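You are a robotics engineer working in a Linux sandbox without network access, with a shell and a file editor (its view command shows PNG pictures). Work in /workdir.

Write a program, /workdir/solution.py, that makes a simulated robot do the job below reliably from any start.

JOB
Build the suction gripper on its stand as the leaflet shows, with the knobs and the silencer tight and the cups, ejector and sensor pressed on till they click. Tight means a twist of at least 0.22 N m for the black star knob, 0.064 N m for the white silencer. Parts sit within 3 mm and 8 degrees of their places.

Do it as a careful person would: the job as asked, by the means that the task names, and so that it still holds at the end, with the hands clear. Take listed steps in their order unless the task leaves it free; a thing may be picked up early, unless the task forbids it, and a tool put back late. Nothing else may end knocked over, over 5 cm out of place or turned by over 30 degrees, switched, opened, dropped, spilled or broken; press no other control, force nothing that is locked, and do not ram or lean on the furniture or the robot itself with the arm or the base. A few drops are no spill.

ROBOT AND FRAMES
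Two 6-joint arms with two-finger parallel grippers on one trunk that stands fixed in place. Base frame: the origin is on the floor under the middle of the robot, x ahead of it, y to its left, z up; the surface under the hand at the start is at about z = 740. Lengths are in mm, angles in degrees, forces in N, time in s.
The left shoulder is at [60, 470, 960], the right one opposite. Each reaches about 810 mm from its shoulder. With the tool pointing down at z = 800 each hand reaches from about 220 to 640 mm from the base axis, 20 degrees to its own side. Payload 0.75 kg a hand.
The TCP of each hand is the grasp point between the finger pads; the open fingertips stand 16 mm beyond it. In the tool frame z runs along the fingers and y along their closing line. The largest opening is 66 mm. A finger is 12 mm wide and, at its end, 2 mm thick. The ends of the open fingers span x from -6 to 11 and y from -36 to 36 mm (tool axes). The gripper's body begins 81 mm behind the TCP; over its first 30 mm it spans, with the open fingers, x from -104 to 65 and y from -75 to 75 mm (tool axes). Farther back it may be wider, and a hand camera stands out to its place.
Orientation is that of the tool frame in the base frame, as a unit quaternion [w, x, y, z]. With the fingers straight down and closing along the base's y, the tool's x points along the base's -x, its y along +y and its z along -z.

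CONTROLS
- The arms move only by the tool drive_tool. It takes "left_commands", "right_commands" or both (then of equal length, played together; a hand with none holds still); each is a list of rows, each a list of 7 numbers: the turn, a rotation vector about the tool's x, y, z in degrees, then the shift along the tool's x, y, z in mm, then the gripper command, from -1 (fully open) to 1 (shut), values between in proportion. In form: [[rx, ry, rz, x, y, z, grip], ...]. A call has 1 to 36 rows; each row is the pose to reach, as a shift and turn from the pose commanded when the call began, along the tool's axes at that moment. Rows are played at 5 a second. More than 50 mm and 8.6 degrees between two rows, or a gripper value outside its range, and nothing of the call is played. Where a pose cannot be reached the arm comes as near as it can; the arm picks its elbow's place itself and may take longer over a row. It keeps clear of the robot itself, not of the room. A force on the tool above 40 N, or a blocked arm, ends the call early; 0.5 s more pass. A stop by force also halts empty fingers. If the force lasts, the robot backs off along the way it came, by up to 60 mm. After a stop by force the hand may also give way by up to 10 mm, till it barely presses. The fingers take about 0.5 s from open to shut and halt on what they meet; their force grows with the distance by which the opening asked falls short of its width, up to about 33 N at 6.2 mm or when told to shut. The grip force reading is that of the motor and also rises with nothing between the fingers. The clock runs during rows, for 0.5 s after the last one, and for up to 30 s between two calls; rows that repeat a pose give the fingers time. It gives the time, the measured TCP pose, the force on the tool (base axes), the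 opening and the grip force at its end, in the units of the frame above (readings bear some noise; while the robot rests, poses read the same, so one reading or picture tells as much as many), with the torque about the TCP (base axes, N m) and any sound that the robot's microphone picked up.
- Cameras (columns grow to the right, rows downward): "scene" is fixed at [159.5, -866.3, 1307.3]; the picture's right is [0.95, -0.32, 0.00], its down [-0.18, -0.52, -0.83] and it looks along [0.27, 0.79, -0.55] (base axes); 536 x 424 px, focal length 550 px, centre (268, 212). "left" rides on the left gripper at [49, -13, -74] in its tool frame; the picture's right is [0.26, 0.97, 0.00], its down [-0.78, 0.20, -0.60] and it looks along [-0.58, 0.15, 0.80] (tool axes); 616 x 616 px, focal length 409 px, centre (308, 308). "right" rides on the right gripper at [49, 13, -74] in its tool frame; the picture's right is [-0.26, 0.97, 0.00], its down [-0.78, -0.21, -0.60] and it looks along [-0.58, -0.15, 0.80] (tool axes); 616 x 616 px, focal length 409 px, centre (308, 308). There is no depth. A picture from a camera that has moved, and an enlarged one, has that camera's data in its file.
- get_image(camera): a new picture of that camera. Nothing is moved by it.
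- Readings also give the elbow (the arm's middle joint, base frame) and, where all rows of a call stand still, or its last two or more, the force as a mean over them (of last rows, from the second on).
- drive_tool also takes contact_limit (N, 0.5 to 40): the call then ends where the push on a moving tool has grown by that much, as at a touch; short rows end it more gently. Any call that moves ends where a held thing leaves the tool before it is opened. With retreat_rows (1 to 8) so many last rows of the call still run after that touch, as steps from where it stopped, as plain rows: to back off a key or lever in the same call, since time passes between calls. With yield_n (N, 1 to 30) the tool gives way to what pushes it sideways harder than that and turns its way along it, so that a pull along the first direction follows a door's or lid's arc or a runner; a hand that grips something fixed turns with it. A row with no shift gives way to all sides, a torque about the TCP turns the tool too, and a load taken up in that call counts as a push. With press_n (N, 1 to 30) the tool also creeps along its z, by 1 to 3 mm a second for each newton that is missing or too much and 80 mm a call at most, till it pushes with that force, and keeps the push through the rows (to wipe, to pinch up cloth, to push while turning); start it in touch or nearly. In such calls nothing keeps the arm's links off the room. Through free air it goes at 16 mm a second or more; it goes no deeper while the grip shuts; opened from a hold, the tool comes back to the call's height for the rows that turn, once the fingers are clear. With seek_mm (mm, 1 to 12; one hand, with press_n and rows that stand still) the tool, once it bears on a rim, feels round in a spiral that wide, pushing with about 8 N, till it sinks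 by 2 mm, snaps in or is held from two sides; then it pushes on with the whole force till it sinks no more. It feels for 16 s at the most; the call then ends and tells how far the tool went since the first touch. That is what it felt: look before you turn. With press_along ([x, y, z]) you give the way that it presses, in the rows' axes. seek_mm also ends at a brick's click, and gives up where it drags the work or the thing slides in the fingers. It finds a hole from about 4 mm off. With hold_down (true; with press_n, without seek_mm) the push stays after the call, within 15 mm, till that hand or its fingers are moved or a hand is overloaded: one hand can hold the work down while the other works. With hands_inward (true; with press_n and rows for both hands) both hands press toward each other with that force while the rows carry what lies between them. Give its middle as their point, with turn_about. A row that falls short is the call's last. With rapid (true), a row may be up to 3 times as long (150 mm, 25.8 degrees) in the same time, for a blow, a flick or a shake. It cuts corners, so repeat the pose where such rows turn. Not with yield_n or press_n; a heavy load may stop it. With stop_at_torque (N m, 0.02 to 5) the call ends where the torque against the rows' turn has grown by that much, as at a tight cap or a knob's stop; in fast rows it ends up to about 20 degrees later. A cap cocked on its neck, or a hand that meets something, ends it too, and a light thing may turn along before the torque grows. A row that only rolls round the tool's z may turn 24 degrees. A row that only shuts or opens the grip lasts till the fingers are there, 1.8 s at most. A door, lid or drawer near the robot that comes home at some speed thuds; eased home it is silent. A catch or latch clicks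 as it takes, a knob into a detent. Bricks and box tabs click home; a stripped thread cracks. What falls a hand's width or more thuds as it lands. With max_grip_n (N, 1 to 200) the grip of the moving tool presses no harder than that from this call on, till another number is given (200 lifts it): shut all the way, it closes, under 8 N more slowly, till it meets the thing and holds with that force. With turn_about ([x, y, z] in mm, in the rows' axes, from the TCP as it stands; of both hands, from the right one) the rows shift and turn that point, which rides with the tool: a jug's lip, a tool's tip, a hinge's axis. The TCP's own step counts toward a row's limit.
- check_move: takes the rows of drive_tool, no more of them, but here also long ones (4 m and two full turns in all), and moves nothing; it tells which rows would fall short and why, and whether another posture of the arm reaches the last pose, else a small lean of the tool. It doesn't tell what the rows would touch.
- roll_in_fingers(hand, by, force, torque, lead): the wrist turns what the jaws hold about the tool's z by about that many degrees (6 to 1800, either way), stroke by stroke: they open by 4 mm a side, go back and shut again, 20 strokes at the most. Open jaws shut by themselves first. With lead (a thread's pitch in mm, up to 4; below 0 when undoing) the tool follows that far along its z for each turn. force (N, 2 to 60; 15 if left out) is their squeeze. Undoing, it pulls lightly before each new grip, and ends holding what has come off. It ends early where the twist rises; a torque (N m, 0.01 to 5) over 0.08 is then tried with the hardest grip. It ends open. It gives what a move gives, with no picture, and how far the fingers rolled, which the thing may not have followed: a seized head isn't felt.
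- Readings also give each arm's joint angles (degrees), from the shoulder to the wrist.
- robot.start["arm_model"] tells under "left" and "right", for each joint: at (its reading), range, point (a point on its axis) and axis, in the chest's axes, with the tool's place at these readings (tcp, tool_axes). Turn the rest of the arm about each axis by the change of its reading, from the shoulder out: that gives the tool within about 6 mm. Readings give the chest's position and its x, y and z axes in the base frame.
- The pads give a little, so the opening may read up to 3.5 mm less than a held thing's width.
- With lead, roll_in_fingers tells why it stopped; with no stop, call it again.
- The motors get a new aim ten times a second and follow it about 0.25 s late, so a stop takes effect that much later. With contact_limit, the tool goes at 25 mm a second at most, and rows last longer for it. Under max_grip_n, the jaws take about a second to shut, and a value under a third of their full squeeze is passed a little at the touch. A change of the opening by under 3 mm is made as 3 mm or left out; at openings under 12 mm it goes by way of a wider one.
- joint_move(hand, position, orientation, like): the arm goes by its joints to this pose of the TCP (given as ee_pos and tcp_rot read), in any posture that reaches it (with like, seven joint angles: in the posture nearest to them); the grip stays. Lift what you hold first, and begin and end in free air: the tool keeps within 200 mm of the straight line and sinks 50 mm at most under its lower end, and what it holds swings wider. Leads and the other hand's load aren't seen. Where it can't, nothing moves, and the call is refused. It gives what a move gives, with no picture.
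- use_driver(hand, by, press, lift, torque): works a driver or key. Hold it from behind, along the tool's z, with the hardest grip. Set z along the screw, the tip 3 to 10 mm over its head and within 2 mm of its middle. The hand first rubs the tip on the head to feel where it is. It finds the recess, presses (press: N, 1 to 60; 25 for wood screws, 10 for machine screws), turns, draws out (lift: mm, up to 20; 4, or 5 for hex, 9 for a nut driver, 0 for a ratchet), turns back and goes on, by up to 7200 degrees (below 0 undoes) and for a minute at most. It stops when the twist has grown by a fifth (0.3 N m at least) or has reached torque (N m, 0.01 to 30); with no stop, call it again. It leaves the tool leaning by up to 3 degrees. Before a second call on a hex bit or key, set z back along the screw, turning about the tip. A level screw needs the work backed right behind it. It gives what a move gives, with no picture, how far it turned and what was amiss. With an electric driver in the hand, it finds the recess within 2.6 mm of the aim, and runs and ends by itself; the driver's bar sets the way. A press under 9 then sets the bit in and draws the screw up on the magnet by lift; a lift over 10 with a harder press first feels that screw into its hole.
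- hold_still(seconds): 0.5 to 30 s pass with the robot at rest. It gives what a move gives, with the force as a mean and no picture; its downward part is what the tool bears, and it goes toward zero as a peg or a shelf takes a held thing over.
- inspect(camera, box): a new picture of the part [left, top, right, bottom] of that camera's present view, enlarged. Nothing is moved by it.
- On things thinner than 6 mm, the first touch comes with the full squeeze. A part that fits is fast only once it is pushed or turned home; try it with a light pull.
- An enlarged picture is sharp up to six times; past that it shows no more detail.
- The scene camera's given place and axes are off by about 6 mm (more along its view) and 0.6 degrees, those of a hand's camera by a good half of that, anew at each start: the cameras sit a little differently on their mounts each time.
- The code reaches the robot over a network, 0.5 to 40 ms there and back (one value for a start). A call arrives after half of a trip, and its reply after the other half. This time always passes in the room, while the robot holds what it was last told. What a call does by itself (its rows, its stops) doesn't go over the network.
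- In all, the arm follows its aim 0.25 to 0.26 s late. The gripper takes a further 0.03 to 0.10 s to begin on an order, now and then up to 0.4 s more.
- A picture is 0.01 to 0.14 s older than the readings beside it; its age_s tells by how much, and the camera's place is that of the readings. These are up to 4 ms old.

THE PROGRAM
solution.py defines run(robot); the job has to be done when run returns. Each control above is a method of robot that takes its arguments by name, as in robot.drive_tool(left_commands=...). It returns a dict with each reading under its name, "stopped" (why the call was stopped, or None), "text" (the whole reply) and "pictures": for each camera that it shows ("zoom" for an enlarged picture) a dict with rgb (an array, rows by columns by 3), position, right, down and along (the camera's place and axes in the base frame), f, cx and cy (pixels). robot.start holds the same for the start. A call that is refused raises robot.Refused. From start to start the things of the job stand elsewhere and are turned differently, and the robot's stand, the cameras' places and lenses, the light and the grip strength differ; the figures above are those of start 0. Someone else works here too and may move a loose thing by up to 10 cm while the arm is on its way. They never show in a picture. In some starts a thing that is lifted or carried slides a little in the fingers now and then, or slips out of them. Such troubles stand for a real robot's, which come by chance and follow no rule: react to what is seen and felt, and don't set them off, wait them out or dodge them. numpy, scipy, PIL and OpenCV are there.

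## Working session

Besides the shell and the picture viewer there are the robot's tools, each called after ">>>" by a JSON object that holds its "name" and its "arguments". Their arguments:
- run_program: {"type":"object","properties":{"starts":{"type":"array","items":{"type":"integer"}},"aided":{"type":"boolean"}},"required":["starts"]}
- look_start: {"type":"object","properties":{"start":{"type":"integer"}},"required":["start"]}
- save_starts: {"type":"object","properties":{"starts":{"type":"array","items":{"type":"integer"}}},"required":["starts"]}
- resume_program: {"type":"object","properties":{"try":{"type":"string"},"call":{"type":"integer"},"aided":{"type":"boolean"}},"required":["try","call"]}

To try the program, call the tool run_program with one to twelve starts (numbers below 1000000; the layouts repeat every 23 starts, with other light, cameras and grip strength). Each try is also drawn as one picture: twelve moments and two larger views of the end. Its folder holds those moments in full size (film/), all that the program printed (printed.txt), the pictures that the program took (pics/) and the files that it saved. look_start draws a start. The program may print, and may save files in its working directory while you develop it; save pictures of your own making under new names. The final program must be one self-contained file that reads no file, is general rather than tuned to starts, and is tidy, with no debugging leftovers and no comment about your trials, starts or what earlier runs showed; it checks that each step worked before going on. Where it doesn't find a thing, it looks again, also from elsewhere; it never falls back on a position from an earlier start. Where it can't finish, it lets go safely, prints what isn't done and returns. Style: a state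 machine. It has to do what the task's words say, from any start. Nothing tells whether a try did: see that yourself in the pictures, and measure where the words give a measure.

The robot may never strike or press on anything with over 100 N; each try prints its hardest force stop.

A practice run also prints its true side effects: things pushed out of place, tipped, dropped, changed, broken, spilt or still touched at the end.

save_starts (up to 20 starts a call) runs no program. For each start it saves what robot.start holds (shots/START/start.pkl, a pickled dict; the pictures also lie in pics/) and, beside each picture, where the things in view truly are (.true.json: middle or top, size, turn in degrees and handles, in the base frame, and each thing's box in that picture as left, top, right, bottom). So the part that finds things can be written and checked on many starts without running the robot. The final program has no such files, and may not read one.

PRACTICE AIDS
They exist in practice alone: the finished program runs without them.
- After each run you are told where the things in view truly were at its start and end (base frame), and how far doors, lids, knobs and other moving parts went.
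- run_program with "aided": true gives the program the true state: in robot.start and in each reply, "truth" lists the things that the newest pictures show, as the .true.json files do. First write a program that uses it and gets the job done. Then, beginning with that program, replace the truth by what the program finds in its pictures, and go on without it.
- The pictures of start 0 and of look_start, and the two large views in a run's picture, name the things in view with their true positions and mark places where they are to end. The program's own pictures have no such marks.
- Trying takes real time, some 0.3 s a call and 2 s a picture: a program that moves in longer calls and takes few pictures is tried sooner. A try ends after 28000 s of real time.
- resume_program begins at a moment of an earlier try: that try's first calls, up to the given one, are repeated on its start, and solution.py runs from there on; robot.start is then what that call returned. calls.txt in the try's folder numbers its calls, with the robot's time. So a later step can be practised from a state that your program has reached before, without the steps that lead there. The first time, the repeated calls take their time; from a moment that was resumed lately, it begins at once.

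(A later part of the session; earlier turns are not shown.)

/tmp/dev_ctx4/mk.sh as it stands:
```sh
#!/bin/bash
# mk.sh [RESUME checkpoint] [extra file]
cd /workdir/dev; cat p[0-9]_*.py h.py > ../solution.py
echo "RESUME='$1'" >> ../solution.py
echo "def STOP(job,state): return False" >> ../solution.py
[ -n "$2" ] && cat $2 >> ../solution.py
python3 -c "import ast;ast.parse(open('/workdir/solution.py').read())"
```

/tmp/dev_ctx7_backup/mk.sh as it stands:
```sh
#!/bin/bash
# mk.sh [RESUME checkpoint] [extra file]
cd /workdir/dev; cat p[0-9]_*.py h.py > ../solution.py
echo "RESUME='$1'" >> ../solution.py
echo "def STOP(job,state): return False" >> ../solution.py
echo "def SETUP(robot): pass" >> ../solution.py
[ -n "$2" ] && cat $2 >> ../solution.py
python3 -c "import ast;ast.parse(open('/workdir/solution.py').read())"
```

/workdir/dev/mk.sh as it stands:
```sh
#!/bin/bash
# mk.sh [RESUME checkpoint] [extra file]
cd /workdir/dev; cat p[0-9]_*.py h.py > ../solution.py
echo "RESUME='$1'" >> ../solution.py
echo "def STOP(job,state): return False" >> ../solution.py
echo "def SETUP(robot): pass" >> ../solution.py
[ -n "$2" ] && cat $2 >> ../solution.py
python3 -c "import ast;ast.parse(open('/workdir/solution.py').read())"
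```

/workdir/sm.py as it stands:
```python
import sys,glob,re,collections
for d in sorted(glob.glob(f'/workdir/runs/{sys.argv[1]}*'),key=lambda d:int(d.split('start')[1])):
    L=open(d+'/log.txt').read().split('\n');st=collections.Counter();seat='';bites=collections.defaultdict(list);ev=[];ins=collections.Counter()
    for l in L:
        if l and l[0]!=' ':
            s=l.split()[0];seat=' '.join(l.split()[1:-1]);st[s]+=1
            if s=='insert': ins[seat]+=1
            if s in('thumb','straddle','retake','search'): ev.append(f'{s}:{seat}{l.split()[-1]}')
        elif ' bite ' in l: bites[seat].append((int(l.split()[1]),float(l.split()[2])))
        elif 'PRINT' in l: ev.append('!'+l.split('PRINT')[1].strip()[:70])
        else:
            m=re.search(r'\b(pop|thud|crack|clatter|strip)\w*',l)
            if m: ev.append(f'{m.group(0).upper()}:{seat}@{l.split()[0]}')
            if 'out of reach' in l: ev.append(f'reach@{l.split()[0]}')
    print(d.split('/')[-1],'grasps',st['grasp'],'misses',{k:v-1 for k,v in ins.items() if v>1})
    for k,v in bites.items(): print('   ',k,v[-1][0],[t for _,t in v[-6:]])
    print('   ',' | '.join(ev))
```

View /workdir/runs/049_start57/film.png

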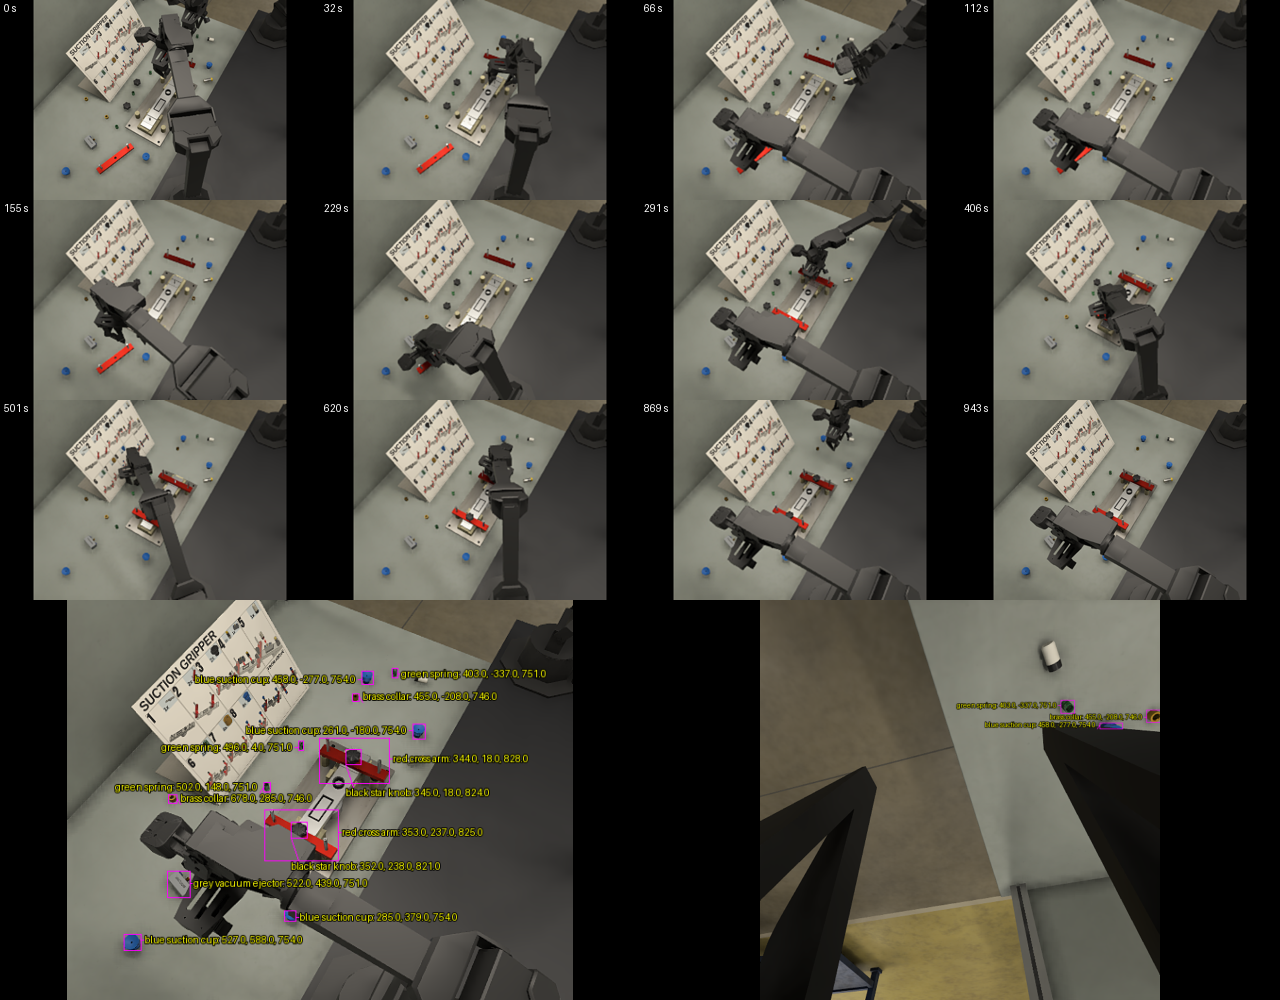

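```bash
cd /workdir/runs/049_start57; ls . film | head -40; ls pics | wc -l; wc calls.txt; head -5 calls.txt | cut -c1-300; cat printed.txt
```

```text
.:
calls.txt
film
film.png
pics
printed.txt
solution.py

film:
00_0s.png
01_32s.png
02_66s.png
03_112s.png
04_155s.png
05_229s.png
06_291s.png
07_406s.png
08_501s.png
09_620s.png
10_869s.png
11_943s.png
206
 420 1680 9419 calls.txt
1 4.4 s drive_tool
2 9.4 s drive_tool
3 14.1 s drive_tool
4 14.1 s get_image
5 19.2 s drive_tool
right star knob, screw: the hand is blocked
right star knob, verify: the stand is not where it was
right star knob, approach: the part is not where it was
No part was found for the right star knob.
Not done: right star knob, sensor, ejector, silencer, first left spring, second left spring, first right spring, second right spring, first left collar, second left collar, first right collar, second right collar, first left cup, second left cup, first right cup, second right cup.
```

```bash
cd /workdir/dev && cp ../solution.py final_v1.py && ./mk.sh ""
sed -n 330,420p ../runs/049_start57/calls.txt | awk '{printf "%s:%s:%s ", $1,$2,substr($4,1,3)}'; echo; sed -n 215,330p ../runs/049_start57/calls.txt | awk '{printf "%s:%s:%s ", $1,$2,substr($4,1,3)}'
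```

```text
330:673.0:dri 331:673.0:get 332:678.7:dri 333:678.7:get 334:684.4:dri 335:684.4:get 336:692.8:dri 337:692.9:get 338:701.0:dri 339:703.7:dri 340:703.8:get 341:709.7:dri 342:709.7:get 343:715.6:dri 344:718.5:dri 345:718.6:get 346:722.5:dri 347:722.6:get 348:728.9:dri 349:729.0:get 350:737.6:dri 351:738.9:dri 352:738.9:get 353:742.8:dri 354:742.8:get 355:750.3:dri 356:750.3:get 357:758.6:dri 358:758.6:get 359:766.2:dri 360:766.2:get 361:772.8:dri 362:772.8:get 363:777.6:dri 364:777.6:get 365:782.6:dri 366:782.6:get 367:787.3:dri 368:787.3:get 369:794.7:dri 370:794.7:get 371:797.5:dri 372:797.6:get 373:804.6:dri 374:807.3:dri 375:807.4:get 376:811.0:dri 377:811.0:get 378:816.7:dri 379:816.7:get 380:825.0:dri 381:825.0:get 382:831.0:dri 383:831.0:get 384:838.0:dri 385:838.0:get 386:842.2:dri 387:842.2:get 388:849.2:dri 389:857.0:dri 390:859.3:dri 391:859.4:get 392:861.4:dri 393:863.5:dri 394:869.3:dri 395:869.3:get 396:876.5:dri 397:876.5:get 398:882.8:dri 399:882.8:get 400:887.5:dri 401:887.5:get 402:892.2:dri 403:892.2:get 404:901.0:dri 405:901.0:get 406:905.3:dri 407:908.3:dri 408:908.3:get 409:911.8:dri 410:911.9:get 411:915.9:dri 412:915.9:get 413:922.8:dri 414:922.8:get 415:930.6:dri 416:930.6:get 417:936.7:dri 418:936.8:get 419:941.0:dri 420:942.8:dri 
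215:466.3:dri 216:471.4:dri 217:472.4:dri 218:473.7:dri 219:475.1:dri 220:476.2:dri 221:477.8:dri 222:479.1:dri 223:480.2:dri 224:481.4:dri 225:483.3:dri 226:483.4:get 227:490.3:dri 228:490.4:get 229:494.2:dri 230:494.2:get 231:496.7:dri 232:499.2:dri 233:501.2:dri 234:502.8:dri 235:504.8:dri 236:510.2:dri 237:510.2:get 238:512.9:dri 239:515.4:dri 240:518.0:dri 241:518.0:get 242:520.3:dri 243:520.3:get 244:521.6:dri 245:524.0:dri 246:524.7:dri 247:525.9:dri 248:527.2:dri 249:529.5:dri 250:531.9:dri 251:532.6:dri 252:533.8:dri 253:535.1:dri 254:537.5:dri 255:539.8:dri 256:540.5:dri 257:541.7:dri 258:543.0:dri 259:545.4:dri 260:547.7:dri 261:548.4:dri 262:549.6:dri 263:551.1:dri 264:553.5:dri 265:555.8:dri 266:556.5:dri 267:557.7:dri 268:559.0:dri 269:561.4:dri 270:563.9:dri 271:564.6:dri 272:565.8:dri 273:567.3:dri 274:569.7:dri 275:572.0:dri 276:572.8:dri 277:573.9:dri 278:575.2:dri 279:577.6:dri 280:579.9:dri 281:580.7:dri 282:581.8:dri 283:583.2:dri 284:585.6:dri 285:588.0:dri 286:588.7:dri 287:589.8:dri 288:591.2:dri 289:593.5:dri 290:595.9:dri 291:596.6:dri 292:597.8:dri 293:599.3:dri 294:601.6:dri 295:604.0:dri 296:604.7:dri 297:605.9:dri 298:607.2:dri 299:609.5:dri 300:611.9:dri 301:612.6:dri 302:613.8:dri 303:615.3:dri 304:617.7:dri 305:618.6:dri 306:620.0:dri 307:621.3:dri 308:622.6:dri 309:624.0:dri 310:625.3:dri 311:626.7:dri 312:627.6:dri 313:631.6:dri 314:632.7:dri 315:633.9:dri 316:636.2:dri 317:636.3:get 318:642.2:dri 319:642.2:get 320:647.6:dri 321:647.6:get 322:648.8:dri 323:650.9:dri 324:653.7:dri 325:653.7:get 326:661.6:dri 327:661.6:get 328:668.0:dri 329:668.0:get 330:673.0:dri 
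```

>>> {"name": "run_program", "arguments": {"starts": [57,20,21], "aided": true}}

```text
start 57: the program ran to its end; ended at 908 s after 410 calls; force stops 0; side effects: none; picture: runs/050_start57/film.png
truly, at the start (base frame, mm): green spring middle [496.0, 4.0, 751.0], turned -93.0 degrees; red cross arm middle [393.0, 444.0, 769.0], turned 160.0 degrees; red cross arm middle [410.0, -142.0, 769.0], turned 95.0 degrees; green spring middle [469.0, 328.0, 751.0], turned 158.0 degrees; green spring middle [502.0, 148.0, 751.0], turned 3.0 degrees; brass collar middle [538.0, 311.0, 746.0], turned 92.0 degrees; brass collar middle [678.0, 285.0, 746.0], turned 52.0 degrees; green spring middle [403.0, -337.0, 751.0], turned 142.0 degrees; brass collar middle [455.0, -208.0, 746.0], turned -84.0 degrees; blue suction cup middle [527.0, 588.0, 754.0], turned 100.0 degrees; blue suction cup middle [285.0, 379.0, 754.0], turned 14.0 degrees; black star knob middle [487.0, 222.0, 753.0], turned -138.0 degrees; blue suction cup middle [261.0, -180.0, 754.0], turned 74.0 degrees; grey vacuum ejector middle [522.0, 439.0, 751.0], turned -16.0 degrees; black star knob middle [519.0, 89.0, 753.0], turned -17.0 degrees; white silencer middle [330.0, -355.0, 749.0], turned -165.0 degrees
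truly, at the end (base frame, mm): green spring middle [496.0, 4.0, 751.0], turned -93.0 degrees; red cross arm middle [348.0, 241.0, 821.0], turned 91.0 degrees; red cross arm middle [350.0, 22.0, 828.0], turned 93.0 degrees; green spring middle [502.0, 148.0, 751.0], turned 3.0 degrees; brass collar middle [678.0, 285.0, 746.0], turned 52.0 degrees; green spring middle [403.0, -337.0, 751.0], turned 142.0 degrees; brass collar middle [455.0, -208.0, 746.0], turned -84.0 degrees; blue suction cup middle [527.0, 588.0, 754.0], turned 100.0 degrees; blue suction cup middle [285.0, 379.0, 754.0], turned 14.0 degrees; black star knob middle [348.0, 242.0, 817.0], turned -148.0 degrees; blue suction cup middle [261.0, -180.0, 754.0], turned 74.0 degrees; blue suction cup middle [458.0, -277.0, 754.0], turned -57.0 degrees; grey vacuum ejector middle [522.0, 439.0, 751.0], turned -16.0 degrees; black star knob middle [351.0, 22.0, 824.0], turned -60.0 degrees; white silencer middle [330.0, -355.0, 749.0], turned -165.0 degrees; part sensor middle [229.0, -102.0, 749.0], turned -134.0 degrees
right star knob, screw: the hand is blocked
right star knob, verify: the stand is not where it was
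right star knob, approach: the part is not where it was
right star knob, approach: the part is not where it was
No part was found for the right star knob.
Not done: right star knob, sensor, ejector, silencer, first left spring, second left spring, first right spring, second right spring, first left collar, second left collar, first right collar, second right collar, first left cup, second left cup, first right cup, second right cup.
done 410 3 cpu 114 MB 354

start 20: the program ran to its end; ended at 1865 s after 933 calls; force stops 0; side effects: none; picture: runs/050_start20/film.png
truly, at the start (base frame, mm): green spring middle [555.0, 60.0, 751.0], turned -40.0 degrees; red cross arm middle [445.0, 315.0, 769.0], turned -90.0 degrees; red cross arm middle [386.0, -215.0, 769.0], turned 170.0 degrees; green spring middle [241.0, 381.0, 751.0], turned 102.0 degrees; green spring middle [488.0, -260.0, 751.0], turned 135.0 degrees; brass collar middle [549.0, 236.0, 746.0], turned 19.0 degrees; brass collar middle [622.0, 395.0, 746.0], turned -166.0 degrees; brass collar middle [574.0, -196.0, 746.0], turned 34.0 degrees; green spring middle [272.0, 32.0, 751.0], turned 122.0 degrees; brass collar middle [497.0, -313.0, 746.0], turned -161.0 degrees; blue suction cup middle [299.0, 378.0, 754.0], turned 2.0 degrees; blue suction cup middle [448.0, 447.0, 754.0], turned 42.0 degrees; black star knob middle [551.0, 139.0, 753.0], turned 126.0 degrees; blue suction cup middle [430.0, -335.0, 754.0], turned 162.0 degrees; blue suction cup middle [337.0, -338.0, 754.0], turned 155.0 degrees; grey vacuum ejector middle [525.0, 407.0, 751.0], turned -45.0 degrees
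truly, at the end (base frame, mm): red cross arm middle [401.0, 191.0, 819.0], turned -90.0 degrees; red cross arm middle [401.0, -29.0, 819.0], turned 90.0 degrees; brass collar middle [466.0, 190.0, 830.0], turned 159.0 degrees; green spring middle [466.0, 190.0, 813.0], turned 137.0 degrees; blue suction cup middle [467.0, 190.0, 851.0], turned -26.0 degrees; blue suction cup middle [335.0, 191.0, 851.0], turned -5.0 degrees; black star knob middle [400.0, 191.0, 815.0], turned 90.0 degrees; blue suction cup middle [467.0, -29.0, 851.0], turned -137.0 degrees; blue suction cup middle [335.0, -28.0, 851.0], turned -176.0 degrees; grey vacuum ejector middle [400.0, 109.0, 808.0], turned -90.0 degrees; black star knob middle [400.0, -29.0, 815.0], turned -159.0 degrees; white silencer middle [400.0, 109.0, 833.0], turned 1.0 degrees; part sensor middle [400.0, 35.0, 812.0], turned -25.0 degrees
The suction gripper is built.
done 933 19 cpu 126 MB 355

start 21: the program ran to its end; ended at 2041 s after 1006 calls; force stops 0; side effects: none; picture: runs/050_start21/film.png
truly, at the start (base frame, mm): green spring middle [513.0, -83.0, 751.0], turned -138.0 degrees; red cross arm middle [344.0, 253.0, 769.0], turned 90.0 degrees; red cross arm middle [312.0, -166.0, 769.0], turned -89.0 degrees; green spring middle [536.0, 79.0, 751.0], turned 163.0 degrees; green spring middle [220.0, -296.0, 751.0], turned 111.0 degrees; brass collar middle [542.0, 254.0, 746.0], turned -170.0 degrees; brass collar middle [485.0, 160.0, 746.0], turned 91.0 degrees; brass collar middle [493.0, -136.0, 746.0], turned 30.0 degrees; green spring middle [280.0, -229.0, 751.0], turned -159.0 degrees; brass collar middle [489.0, -221.0, 746.0], turned 92.0 degrees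; blue suction cup middle [393.0, 330.0, 754.0], turned 122.0 degrees; blue suction cup middle [319.0, 376.0, 754.0], turned -35.0 degrees; black star knob middle [494.0, 327.0, 753.0], turned -133.0 degrees; blue suction cup middle [556.0, -182.0, 754.0], turned 40.0 degrees; blue suction cup middle [449.0, -204.0, 754.0], turned -177.0 degrees; grey vacuum ejector middle [485.0, -2.0, 751.0], turned 86.0 degrees
truly, at the end (base frame, mm): green spring middle [414.0, -81.0, 813.0], turned -124.0 degrees; red cross arm middle [350.0, 141.0, 819.0], turned 89.0 degrees; red cross arm middle [349.0, -80.0, 819.0], turned 89.0 degrees; green spring middle [285.0, 142.0, 813.0], turned -54.0 degrees; brass collar middle [284.0, 143.0, 830.0], turned 175.0 degrees; brass collar middle [415.0, -80.0, 830.0], turned 36.0 degrees; blue suction cup middle [416.0, 140.0, 851.0], turned 91.0 degrees; blue suction cup middle [284.0, 142.0, 851.0], turned -68.0 degrees; black star knob middle [351.0, 141.0, 815.0], turned 166.0 degrees; blue suction cup middle [415.0, -81.0, 851.0], turned 56.0 degrees; grey vacuum ejector middle [350.0, 59.0, 808.0], turned -91.0 degrees; white silencer middle [350.0, 59.0, 833.0], turned 51.0 degrees
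ejector, align: the way is blocked
ejector, grasp: the part is not where it was
ejector, grasp: the part is not where it was
second left cup, align: the part does not show in the fingers
The suction gripper is built.
done 1006 19 cpu 167 MB 363
```

```bash
cd /workdir; grep -n "^[a-z]" runs/050_start57/log.txt | sed -n 1,40p | tr '\n' ';'; echo; awk '/^screw right star/{f=1} f{print} /^verify right/{if(f) exit}' runs/050_start57/log.txt | sed 's/  */ /g; s/, /,/g' | cut -c1-200 | tail -75
```

```text
1:locate_stand  @0;4:calibrate  @2;34:survey  @31;58:choose  @54;59:approach left cross arm @54;65:grasp left cross arm @57;77:align left cross arm @64;84:set_down left cross arm @67;90:release left cross arm @71;94:check_spot left cross arm @74;98:choose left cross arm @75;99:approach left cross arm @75;104:grasp left cross arm @77;116:align left cross arm @84;136:insert left cross arm @89;148:release left cross arm @92;152:verify left cross arm @95;160:choose left cross arm @96;161:approach right cross arm @96;167:grasp right cross arm @99;178:align right cross arm @105;197:insert right cross arm @109;210:release right cross arm @113;214:verify right cross arm @116;222:choose right cross arm @117;223:approach left star knob @117;230:grasp left star knob @121;242:align left star knob @128;272:insert left star knob @136;282:screw left star knob @138;404:release left star knob @223;408:verify left star knob @226;416:choose left star knob @227;417:approach right star knob @227;422:grasp right star knob @229;433:align right star knob @235;453:insert right star knob @240;463:screw right star knob @242;566:recover right star knob @315;567:release right star knob @315;
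 267 561s drive l left_co=9 p[350.8,21.5,828.9] F[-5.4,8.3,8.2] M[-0.21,0.25,0.11] w32.5 g23.2 
 268 562s drive l left_co=1 p[350.8,21.5,828.9] F[-5.26,8.61,6.46] M[-0.25,0.2,0.12] w32.5 g22.8 
 bite 1348 0.10 [ 1.9 0.2 26.9] -0.28
 269 563s drive l left_co=2 p[350.0,22.6,822.7] F[-3.11,4.85,2.87] M[0.04,0.02,0.1] w47.5 g0.2 
 270 564s drive l left_co=4 p[349.5,23.1,822.7] F[0.9,-1.3,-3.3] M[0.0,-0.07,0.01] w47.5 g0.0 
 271 566s drive l left_co=9 p[350.8,22.6,826.6] F[5.9,-9.6,-1.5] M[0.0,0.04,-0.05] w47.5 g0.1 
 272 569s drive l left_co=9 p[351.8,21.6,829.9] F[-7.0,10.4,1.4] M[0.04,-0.07,-0.07] w47.5 g0.0 
 273 570s drive l left_co=1 p[351.9,21.6,829.9] F[-6.55,9.47,1.03] M[0.12,-0.03,-0.08] w47.5 g0.1 
 regrip miss [1.1 0.6 0.5]
 274 571s drive l left_co=3 p[352.5,20.9,829.3] F[4.5,-7.1,1.5] M[0.06,0.05,0.06] w47.5 g0.0 
 275 572s drive l left_co=2 max_gri=25 p[351.3,21.1,829.4] F[-2.13,2.05,0.27] M[-0.16,-0.17,0.05] w32.5 g22.7 
 gripped [ 1.2 0.3 27.5]
 276 574s drive l left_co=9 p[350.6,22.1,828.9] F[5.0,-8.4,2.4] M[0.22,-0.1,0.09] w32.5 g22.0 
 277 577s drive l left_co=9 p[351.3,21.2,828.0] F[-7.5,10.9,5.6] M[-0.13,0.07,0.12] w32.5 g22.8 
 278 578s drive l left_co=1 p[351.3,21.2,828.0] F[-6.68,11.02,5.17] M[-0.11,-0.05,0.11] w32.5 g22.8 
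 bite 1006 0.11 [ 1.1 0.4 26.1] -0.03
 279 579s drive l left_co=2 p[350.6,22.3,822.6] F[-5.25,8.3,2.2] M[-0.09,-0.04,0.07] w47.5 g0.1 
 280 580s drive l left_co=4 p[350.5,21.9,822.6] F[6.0,-8.9,-2.9] M[0.12,-0.05,-0.09] w47.5 g0.0 
 281 582s drive l left_co=9 p[350.0,22.9,827.8] F[7.1,-11.3,-2.3] M[0.05,0.11,-0.05] w47.5 g0.0 
 282 585s drive l left_co=9 p[351.2,21.0,829.3] F[-6.6,9.2,0.6] M[0.05,-0.04,-0.1] w47.5 g0.1 
 283 585s drive l left_co=1 p[351.2,20.8,829.3] F[-5.18,7.65,1.04] M[0.05,-0.04,-0.07] w47.5 g0.0 
 regrip miss [ 0.4 -0.2 -0.1]
 284 586s drive l left_co=3 p[351.8,20.1,829.0] F[2.9,-6.0,0.7] M[0.07,0.04,0.0] w47.5 g0.0 
 285 588s drive l left_co=2 max_gri=25 p[351.1,21.3,829.1] F[-0.17,0.01,1.24] M[0.01,0.03,-0.01] w33.0 g21.6 
 gripped [ 1.6 0.3 27.2]
 286 590s drive l left_co=9 p[350.7,22.1,828.3] F[3.2,-6.4,-0.2] M[-0.13,-0.17,0.08] w33.0 g22.9 
 287 593s drive l left_co=9 p[350.8,21.6,827.7] F[-6.8,10.3,5.8] M[-0.22,0.23,0.11] w33.0 g21.9 
 288 594s drive l left_co=1 p[350.8,21.6,827.7] F[-6.56,10.37,5.16] M[-0.32,0.18,0.09] w33.0 g22.6 
 bite 664 0.06 [ 1.9 0.2 25.7] -0.03
 289 595s drive l left_co=2 p[350.8,23.1,822.4] F[-3.94,6.38,2.96] M[0.04,-0.08,0.06] w48.0 g0.1 
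 290 596s drive l left_co=4 p[350.3,23.6,822.7] F[1.4,-1.5,-3.2] M[-0.05,-0.1,0.03] w48.0 g0.0 
 291 598s drive l left_co=9 p[350.7,22.6,827.5] F[7.9,-10.3,-2.6] M[-0.01,0.05,-0.07] w48.0 g0.1 
 292 601s drive l left_co=9 p[351.7,21.8,830.4] F[-8.9,12.5,0.0] M[-0.06,-0.13,-0.1] w48.0 g0.1 
 293 602s drive l left_co=1 p[351.8,21.5,830.3] F[-6.41,9.76,0.8] M[0.09,-0.06,-0.08] w48.0 g0.2 
 regrip miss [1. 0.5 0.9]
 294 603s drive l left_co=3 p[352.3,21.1,830.1] F[4.3,-6.3,0.7] M[0.09,0.02,0.03] w48.0 g0.0 
 295 604s drive l left_co=2 max_gri=25 p[351.1,20.9,830.1] F[2.55,-4.77,1.73] M[0.13,0.17,0.05] w32.2 g22.2 
 gripped [ 1.2 0.1 28.2]
 296 606s drive l left_co=9 p[350.2,22.4,829.5] F[4.8,-9.5,2.3] M[0.19,-0.07,0.16] w32.2 g22.2 
 297 609s drive l left_co=9 p[351.3,21.2,828.3] F[-2.5,4.2,7.0] M[-0.07,0.34,0.1] w32.2 g22.4 
 298 610s drive l left_co=1 p[351.4,21.2,828.3] F[-2.95,4.47,6.6] M[-0.15,0.2,0.15] w32.2 g22.8 
 bite 322 0.13 [ 1.1 0.4 26.4] -0.12
 299 611s drive l left_co=2 p[350.4,24.0,821.1] F[-4.23,6.81,2.5] M[0.05,0.08,0.13] w48.2 g0.1 
 300 612s drive l left_co=4 p[350.5,23.4,821.6] F[1.2,-2.6,-4.2] M[0.06,-0.04,-0.09] w48.2 g0.0 
 301 614s drive l left_co=9 p[351.6,21.4,828.4] F[6.1,-7.5,-1.4] M[-0.02,0.04,-0.05] w48.2 g0.1 
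 302 617s drive l left_co=9 p[352.1,21.4,830.0] F[-5.9,8.5,-0.1] M[0.04,-0.02,-0.13] w48.2 g0.0 
 303 618s drive l left_co=1 p[352.2,21.3,830.0] F[-4.72,6.64,0.7] M[0.07,0.03,-0.1] w48.2 g0.0 
 regrip miss [1.4 0.3 0.6]
 304 619s drive l left_co=3 p[352.8,20.7,829.8] F[3.9,-6.8,0.6] M[0.09,0.05,0.0] w48.2 g0.1 
 305 620s drive l left_co=2 max_gri=25 p[351.4,21.0,829.8] F[-1.0,0.66,1.53] M[0.07,0.01,0.05] w33.1 g22.3 
 gripped [ 1.3 0.4 27.9]
 306 623s drive l left_co=9 p[350.6,22.3,829.0] F[6.2,-10.7,3.2] M[0.21,0.03,0.11] w33.1 g23.1 
 307 624s drive l left_co=2 p[350.8,22.3,829.0] F[-7.7,8.7,7.4] M[-0.08,-0.12,0.1] w33.0 g23.0 
 bite 126 0.09 [ 1.2 -0.3 27. ] 0.05
 308 625s drive l left_co=4 p[350.9,22.3,828.9] F[-4.5,6.7,4.5] M[-0.03,-0.07,0.11] w33.0 g22.6 
 bite 108 0.10 [ 1.1 -0.3 26.9] -0.36
 309 626s drive l left_co=4 p[351.1,22.2,828.8] F[-6.5,7.8,5.9] M[-0.15,-0.12,0.08] w33.0 g23.1 
 bite 90 0.07 [ 1. -0.1 26.8] -0.30
 310 628s drive l left_co=4 p[351.5,21.8,828.7] F[-1.0,-0.3,10.0] M[0.14,0.01,0.1] w33.0 g23.1 
 bite 72 0.11 [ 0.9 -0.3 26.8] -0.13
 311 629s drive l left_co=4 p[351.5,21.7,828.5] F[-7.3,9.7,6.8] M[-0.34,-0.24,0.12] w33.0 g22.9 
 bite 54 0.09 [ 0.9 -0.1 26.6] -0.14
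 312 631s drive l left_co=4 p[351.6,21.5,828.3] F[-7.5,8.8,6.9] M[-0.36,-0.18,0.18] w33.0 g22.6 
 bite 36 0.16 [ 0.7 0.1 26.4] -0.28
 313 632s drive l left_co=4 p[351.5,21.4,828.2] F[-8.0,9.6,5.5] M[-0.27,0.02,0.41] w33.0 g23.0 
 bite 18 0.39 [ 0.9 0.2 26.3] -0.77
 314 633s drive l left_co=2 p[352.5,23.1,823.6] F[-2.38,2.82,2.86] M[0.04,0.1,0.13] w48.0 g0.1 
 315 637s drive l left_co=27 p[344.6,18.5,814.1] F[-4.0,8.1,-0.9] M[-0.19,-0.12,-0.87] w53.8 g18.8 stopped in row 18 (left hand): the arm was blocked; the commanded pose is now the measured one 
 PRINT right star knob,screw: the hand is blocked
recover right star knob @315
release right star knob @315
 316 638s drive l left_co=3 p[344.1,18.5,814.2] F[3.4,-2.0,-0.2] M[0.19,0.29,-1.14] w52.3 g20.3 
 317 639s drive l left_co=2 p[344.1,18.5,814.2] F[5.05,-5.93,-0.22] M[0.25,0.32,-1.15] w52.3 g20.2 
 318 642s drive l left_co=10 p[344.2,17.7,851.3] F[-1.0,2.9,-0.9] M[-0.09,-0.05,0.0] w42.2 g0.1 stopped in row 7 (left hand): the held thing left the tool; the commanded pose is now the measured one 
verify right star knob @318
```

```bash
cd /workdir; python3 sm.py 050; grep -n "PRINT" runs/050_start21/log.txt; awk '/^grasp ejector/{f=1} f{print} /^insert ejector/{if(f) exit}' runs/050_start21/log.txt | sed 's/  */ /g; s/, /,/g' | cut -c1-170 | head -60; grep -n "openings" dev/p8_plan.py
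```

```text
050_start20 grasps 25 misses {}
    left star knob 0 [0.13, 0.09, 0.13, 0.18, 0.55, 0.58]
    right star knob -18 [0.13, 0.14, 0.16, 0.39, 0.6, 0.53]
    silencer -18 [0.1, 0.13, 0.1, 0.07, 0.26, 0.36]
    !The suction gripper is built. | !done 933 19 cpu 126 MB 355
050_start21 grasps 27 misses {}
    right star knob -18 [0.09, 0.09, 0.13, 0.28, 0.55, 0.71]
    left star knob 0 [0.14, 0.11, 0.15, 0.14, 0.41, 0.83]
    silencer -36 [0.15, 0.12, 0.11, 0.1, 0.21, 0.23]
    !ejector, align: the way is blocked | !ejector, grasp: the part is not where it was | !ejector, grasp: the part is not where it was | thumb:ejector@510 | retake:silencer@581 | POP:silencer@598 | straddle:silencer@603 | thumb:silencer@606 | retake:silencer@633 | !second left cup, align: the part does not show in the fingers | !The suction gripper is built. | !done 1006 19 cpu 167 MB 363
050_start57 grasps 5 misses {}
    left star knob -18 [0.08, 0.05, 0.2, 0.36, 0.6, 0.62]
    right star knob 18 [0.1, 0.07, 0.11, 0.09, 0.16, 0.39]
    !right star knob, screw: the hand is blocked | !right star knob, verify: the stand is not where it was | search:right star knob@327 | !right star knob, approach: the part is not where it was | search:right star knob@352 | !right star knob, approach: the part is not where it was | search:right star knob@385 | search:right star knob@408 | !No part was found for the right star knob. | !Not done: right star knob, sensor, ejector, silencer, first left sprin | !done 410 3 cpu 114 MB 354
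753:      PRINT ejector, align: the way is blocked
775:      PRINT ejector, grasp: the part is not where it was
795:      PRINT ejector, grasp: the part is not where it was
1976:      PRINT second left cup, align: the part does not show in the fingers
2103:      PRINT The suction gripper is built.
2104:      PRINT done 1006 19 cpu 167 MB 363
grasp ejector @405
 move left lean -30 w 35.00 [np.float64(49.0),np.float64(49.0)] pad [ 2.5 0. 11.5] cost 9.87 seated False at [483.8 -1.3 749.4]
 406 820s drive l left_co=13 p[484.9,1.2,792.7] F[1.9,-1.53,2.98] M[0.1,0.1,0.0] w50.0 g0.1 
 407 pic l
 part sup 0.88 n 179 err 0.42 sd [0.28,0.3,0.15,0.07,0.15,0.19]
 moved [-0. -0.1 -0.1 0.1 0.8 1.1]
 408 822s drive l left_co=10 p[487.8,4.1,786.4] F[-0.04,0.47,2.83] M[0.09,0.13,0.0] w50.0 g0.1 
 409 825s drive l left_co=10 p[487.2,4.2,783.2] F[-6.87,6.32,2.85] M[-0.08,-0.05,0.09] w50.0 g0.0 
 410 827s drive l left_co=10 p[489.4,2.7,787.8] F[-9.88,8.76,2.71] M[-0.04,-0.05,0.06] w50.0 g0.1 
 411 829s drive l left_co=7 p[492.5,-0.0,770.9] F[-11.4,9.2,4.11] M[0.08,0.11,0.0] w50.0 g0.1 
 412 830s drive l left_co=3 p[492.6,-0.6,768.1] F[-9.9,8.37,3.94] M[0.11,0.14,0.0] w50.0 g0.0 
 413 831s drive l left_co=3 p[493.2,-1.0,768.3] F[-5.34,4.59,3.04] M[0.11,0.09,-0.01] w50.0 g0.1 
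 414 832s drive l left_co=2 max_gri=200 p[493.8,-1.6,768.4] F[-2.32,1.79,3.23] M[-0.07,-0.03,0.11] w34.0 g31.1 
 closed 34.00 [-0.8 -0.7 0.4 -5.2 4.5 0.5]
 415 834s drive l left_co=7 p[491.2,0.6,791.8] F[10.89,-8.51,-6.16] M[-0.12,-0.06,-0.03] w34.0 g31.3 
align ejector @415
 416 836s drive l left_co=36 p[492.4,-1.3,859.6] F[-8.1,6.8,0.4] M[-0.08,-0.04,-0.01] w0.0 g24.2 stopped in row 6 (left hand): the held thing left the tool; the commanded
 PRINT ejector,align: the way is blocked
recover ejector @416
 417 838s drive l left_co=2 p[492.3,-1.3,859.6] F[-8.65,7.22,0.18] M[-0.1,-0.06,-0.03] w12.0 g0.1 
 418 840s drive l left_co=8 p[491.8,-0.6,883.5] F[0.63,-0.74,-5.05] M[-0.1,-0.09,0.0] w12.0 g0.1 
look_round ejector @418
 419 842s drive l left_co=11 p[471.2,83.0,979.1] F[12.68,-10.56,2.16] M[0.01,0.01,-0.1] w65.8 g0.1 
 420 pic l
 421 850s drive l left_co=29 p[403.7,37.5,976.5] F[7.39,-7.6,-0.28] M[-0.02,-0.09,-0.11] w65.8 g0.0 
 422 pic l
choose ejector @422
approach ejector @422
 423 858s drive l left_co=25 p[284.6,463.1,1077.4] F[5.81,-1.4,3.44] M[0.08,-0.09,0.1] w65.8 g0.0 
 424 866s drive r right_c=36 p[478.9,-101.2,925.3] F[-11.8,-11.5,-1.9] M[-0.02,0.16,0.09] w65.5 g0.1 
 425 870s drive r right_c=17 p[451.0,-18.2,863.0] F[-12.02,-15.19,-0.89] M[0.06,-0.05,0.1] w65.5 g0.0 
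 426 pic r
 part sup 0.58 n 68 err 0.66 sd [0.39,0.4,0.5,0.52,0.2,1.0]
 moved [-0. -0. -0. 0. -0. -0.]
grasp ejector @426
 move right lean -8 w 35.00 [np.float64(52.96),np.float64(49.0)] pad [ 2.5 0. 11.5] cost 13.78 seated False at [460. -13.7 751.2]
 427 876s drive r right_c=13 p[463.0,-21.7,789.7] F[2.59,2.93,2.64] M[-0.05,0.11,0.06] w52.5 g0.0 
 428 pic r
 part sup 0.41 n 73 err 0.66 sd [0.38,0.38,0.32,0.31,0.12,0.47]
 PRINT ejector,grasp: the part is not where it was
recover ejector @428
 429 878s drive r right_c=2 p[462.9,-21.7,789.5] F[1.88,2.58,0.08] M[-0.07,0.1,-0.03] w64.5 g0.0 
 430 880s drive r right_c=8 p[462.8,-21.8,822.0] F[4.41,4.86,-4.27] M[0.07,-0.12,-0.03] w64.5 g0.1 
look_round ejector @430
 431 883s drive r right_c=14 p[397.1,-49.4,966.5] F[9.06,10.88,1.2] M[0.06,-0.12,0.12] w64.5 g0.2 
 432 pic r
 433 891s drive r right_c=29 p[467.7,-76.5,968.7] F[-6.32,-5.1,-1.09] M[-0.14,0.05,-0.11] w64.5 g0.1 
 434 pic r
choose ejector @434
approach ejector @434
 435 899s drive r right_c=24 p[451.1,-22.0,859.2] F[2.82,2.48,3.1] M[-0.08,0.09,0.11] w64.5 g0.0 
 436 pic r
 part sup 0.53 n 63 err 0.65 sd [0.39,0.4,0.49,0.41,0.17,1.08]
 moved [-0. 0. 0.1 0. 0.1 0.1]
grasp ejector @436
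 move right lean -8 w 35.00 [np.float64(52.96),np.float64(49.0)] pad [ 2.5 0. 11.5] cost 14.32 seated False at [460.9 -12.9 751.2]
 437 905s drive r right_c=13 p[465.2,-20.0,788.5] F[-3.91,-4.35,2.3] M[0.11,-0.04,0.12] w52.5 g0.2 
 438 pic r
 part sup 0.45 n 83 err 0.66 sd [0.38,0.38,0.3,0.27,0.11,0.56]
 PRINT ejector,grasp: the part is not where it was
102:    def __init__(self, arm, grasp, pick, put, openings, goal, seated, cost):
104:        self.openings, self.goal, self.seated, self.cost = openings, goal, seated, cost
183:        places, first, openings = self.sources + goals, len(self.sources), {}
205:            unchecked = [key for key in dict.fromkeys(series) if key not in openings]
210:                            [openings[key] for key in series[:2]], places[goal] @ self.holds[grasp, put] @ inv(hold),
213:                extra, openings[key] = self.squeeze(places[key[1]] @ self.holds[key[2:]], self.grasps[key[2]],
```

```bash
cd /workdir; sed -n 796,900p runs/050_start21/log.txt | sed 's/  */ /g; s/, /,/g' | grep -v " drive " | cut -c1-150 | head -70; python3 dev/vn.py 050_start21 s=420 420 422 426 428 434 438; sed -n 170,235p dev/p8_plan.py
```

```text
recover ejector @438
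look_round ejector @440
 442 pic r
 444 pic r
choose ejector @444
approach ejector @444
 446 pic r
 part sup 0.51 n 52 err 0.62 sd [0.39,0.4,0.54,0.65,0.22,1.06]
 moved [ 0. 0. -0.5 -1.6 -0.1 -0. ]
grasp ejector @446
 move right lean -15 w 35.00 [np.float64(49.0),np.float64(49.0)] pad [ 2.5 0. 11.5] cost 17.55 seated False at [459.6 -13.6 751.4]
 448 pic r
 part sup 0.49 n 104 err 0.66 sd [0.36,0.36,0.24,0.23,0.12,0.36]
 moved [ 0. 0. -1. -1.6 -0.2 1.1]
 closed 34.00 [ 0.1 0.2 -0.1 -1.2 -0.1 0.3]
align ejector @452
 455 pic r
 load0 sup 0.54 n 122 err 0.61 sd [0.45,0.86,0.23,0.13,0.08,0.4]
 load sup 0.87 n 192 err 0.49 sd [0.3,0.29,0.15,0.11,0.06,0.18]
 in hand [-0.4 10.1 0. -0.7 -0.1 -0.2]
 OFFSET [-0.6 3.5 15.6] [9.6 4.5 0.2]
set_down ejector @455
 down miss [2.9 1.6 0.6]
release ejector @458
check_spot ejector @461
 462 pic r
 part sup 0.86 n 196 err 0.44 sd [0.28,0.29,0.14,0.06,0.14,0.2]
 moved [ 0. -0. -0.4 2.5 1.3 0.5]
approach ejector @462
 465 pic r
 part sup 0.85 n 125 err 0.54 sd [0.38,0.38,0.45,0.38,0.27,0.61]
 moved [-0. 0. -0.1 -0.1 -0. -0.2]
grasp ejector @465
 move right lean -42 w 56 [66.0,66.0] pad [2.5 0. 7.5] cost 9.17 seated False at [ 372.6 -388.8 750.4]
 467 pic r
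 part sup 0.80 n 155 err 0.49 sd [0.37,0.37,0.24,0.1,0.1,0.27]
 moved [-0.1 0. 0.2 0.2 0. -0.7]
 closed 55.00 [ 0.1 -0.5 0.1 0.4 0.6 0.8]
align ejector @474
 477 pic r
 load sup 0.90 n 207 err 0.34 sd [0.34,0.41,0.2,0.06,0.05,0.12]
 in hand [ 0.1 0.7 0. 0.3 -0.1 -1.3]
 OFFSET [-4.9 0.7 13.8] [-0.2 0.8 -0.2]
set_down ejector @477
 down miss [2.1 1.4 0.6]
release ejector @481
check_spot ejector @484
 485 pic r
 part sup 0.90 n 236 err 0.50 sd [0.28,0.23,0.37,0.08,0.11,0.09]
 moved [-0.1 0.2 -0.8 2.3 1.5 0.5]
approach ejector @485
 488 pic r
 part sup 0.79 n 127 err 0.54 sd [0.36,0.38,0.36,0.12,0.13,0.82]
 moved [ 0. -0. 0. -0. 0. -0.1]
grasp ejector @488
 move right lean 8 w 22 [36.0,30.0] pad [2.5 0. 6.5] cost 3.29 seated True at [ 532.6 -488.1 757.1]
 490 pic r
 part sup 0.83 n 195 err 0.56 sd [0.35,0.3,0.18,0.09,0.1,0.29]
 moved [ 0. -0.1 -0.1 -0.1 0. 0.8]
        options = []
        for gap in gaps:
            opening = min(OPEN, grasp.width + 2 * gap + abs(skew) * (0.3 + abs(skew) / 400))
            fingers = np.vstack([hand_points(width)[:-len(PALM)] for width in (opening, grasp.width)])
            free = min(self.obstacles.clearance(apply(tool, fingers), enough),
                       self.obstacles.clearance(apply(tool, PALM), 12.0) - 6)
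            options.append((3 * (1 - free / enough) ** 2 + 0.15 * (gaps[0] - gap) if free > 0.5 else np.inf, opening))
            if free >= enough:
                break
        return min(options)

    def solve(self, goals, puts, seated):
        """The first move of the cheapest series that ends on the first goal if that is a seat, or else on any goal."""
        places, first, openings = self.sources + goals, len(self.sources), {}
        costs = np.concatenate([self.picks, puts], axis=1)
        chance = np.random.default_rng(int(100 * self.unrest))
        for shape in (costs[:, :1].shape, (len(places), 1, 1)):
            costs += self.unrest * chance.random(shape, np.float32)
        best = costs.min(-1)
        for _ in range(1500):
            to_go = np.full(len(places), np.inf, np.float32)
            to_go[first:first + 1 if seated else None] = 0
            for _ in range(4 if seated and len(goals) > 1 else 1):
                finish = (best[:, first:] + to_go[first:, None]).min(1)
                to_go = np.minimum(to_go, REGRASP + (best + finish[:, None]).min((0, 2)))
            place, series = int(to_go[:first].argmin()), []
            total = to_go[place] - REGRASP
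            if not np.isfinite(total):
                return None
            while to_go[place] > 0 and len(series) < 8:
                arm, grasp = np.unravel_index((best[:, place] + finish).argmin(), finish.shape)
                goal = first + int((best[arm, first:, grasp] + to_go[first:]).argmin())
                series += [(arm, each, grasp, int(costs[arm, each, grasp].argmin())) for each in (place, goal)]
                place = goal
            # Clearances take time, so they are checked only for the poses that come into question.
            unchecked = [key for key in dict.fromkeys(series) if key not in openings]
            if not unchecked:
                (arm, source, grasp, pick), (_, goal, _, put) = series[:2]
                hold = self.holds[grasp, pick]
                return Move(self.arms[arm], self.grasps[grasp], inv(self.part.place) @ places[source] @ hold, hold,
                            [openings[key] for key in series[:2]], places[goal] @ self.holds[grasp, put] @ inv(hold),
                            seated and goal == first, total)
            for key in unchecked:
                extra, openings[key] = self.squeeze(places[key[1]] @ self.holds[key[2:]], self.grasps[key[2]],
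                                                    seated and key[1] == first, self.skews[key[1]] if key[1] < first else 0)
                costs[key] += extra
                best[key[:3]] = costs[key[:3]].min()
        return None

    def can_pick(self):
        """Whether the fingers can get at the part with some room to spare."""
        keys = sorted(map(tuple, np.argwhere(np.isfinite(self.picks))), key=self.picks.__getitem__)
        options = (self.squeeze(self.sources[place] @ self.holds[grasp, hold], self.grasps[grasp], False, self.skews[place])
                   for _, place, grasp, hold in keys)
        return any(cost < 1.5 for cost, _ in options)

    def blindness(self, place):
        """Costs of the tool poses round a place from which a hand's camera sees little of the stand."""
        cameras = np.array([place @ self.holds @ arm.mount for arm in self.arms])
        marks = (apply(self.world.stand, LANDMARKS) - cameras[..., None, :3, 3]) @ cameras[..., :3, :3]
        return np.maximum(1 - 4 * (abs(marks[..., :2]).max(-1) < 0.7 * marks[..., 2]).mean(-1), 0)[:, None]

    def to_seat(self, seat, direct=False):
        place = self.world.seat_pose(seat)
        puts = self.price([place], (seat.entry + HOVER) * EZ) + np.float32(self.blindness(shift(z=seat.entry) @ place))
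        puts += np.array([grasp.seat_cost for grasp in self.grasps])[:, None]
```

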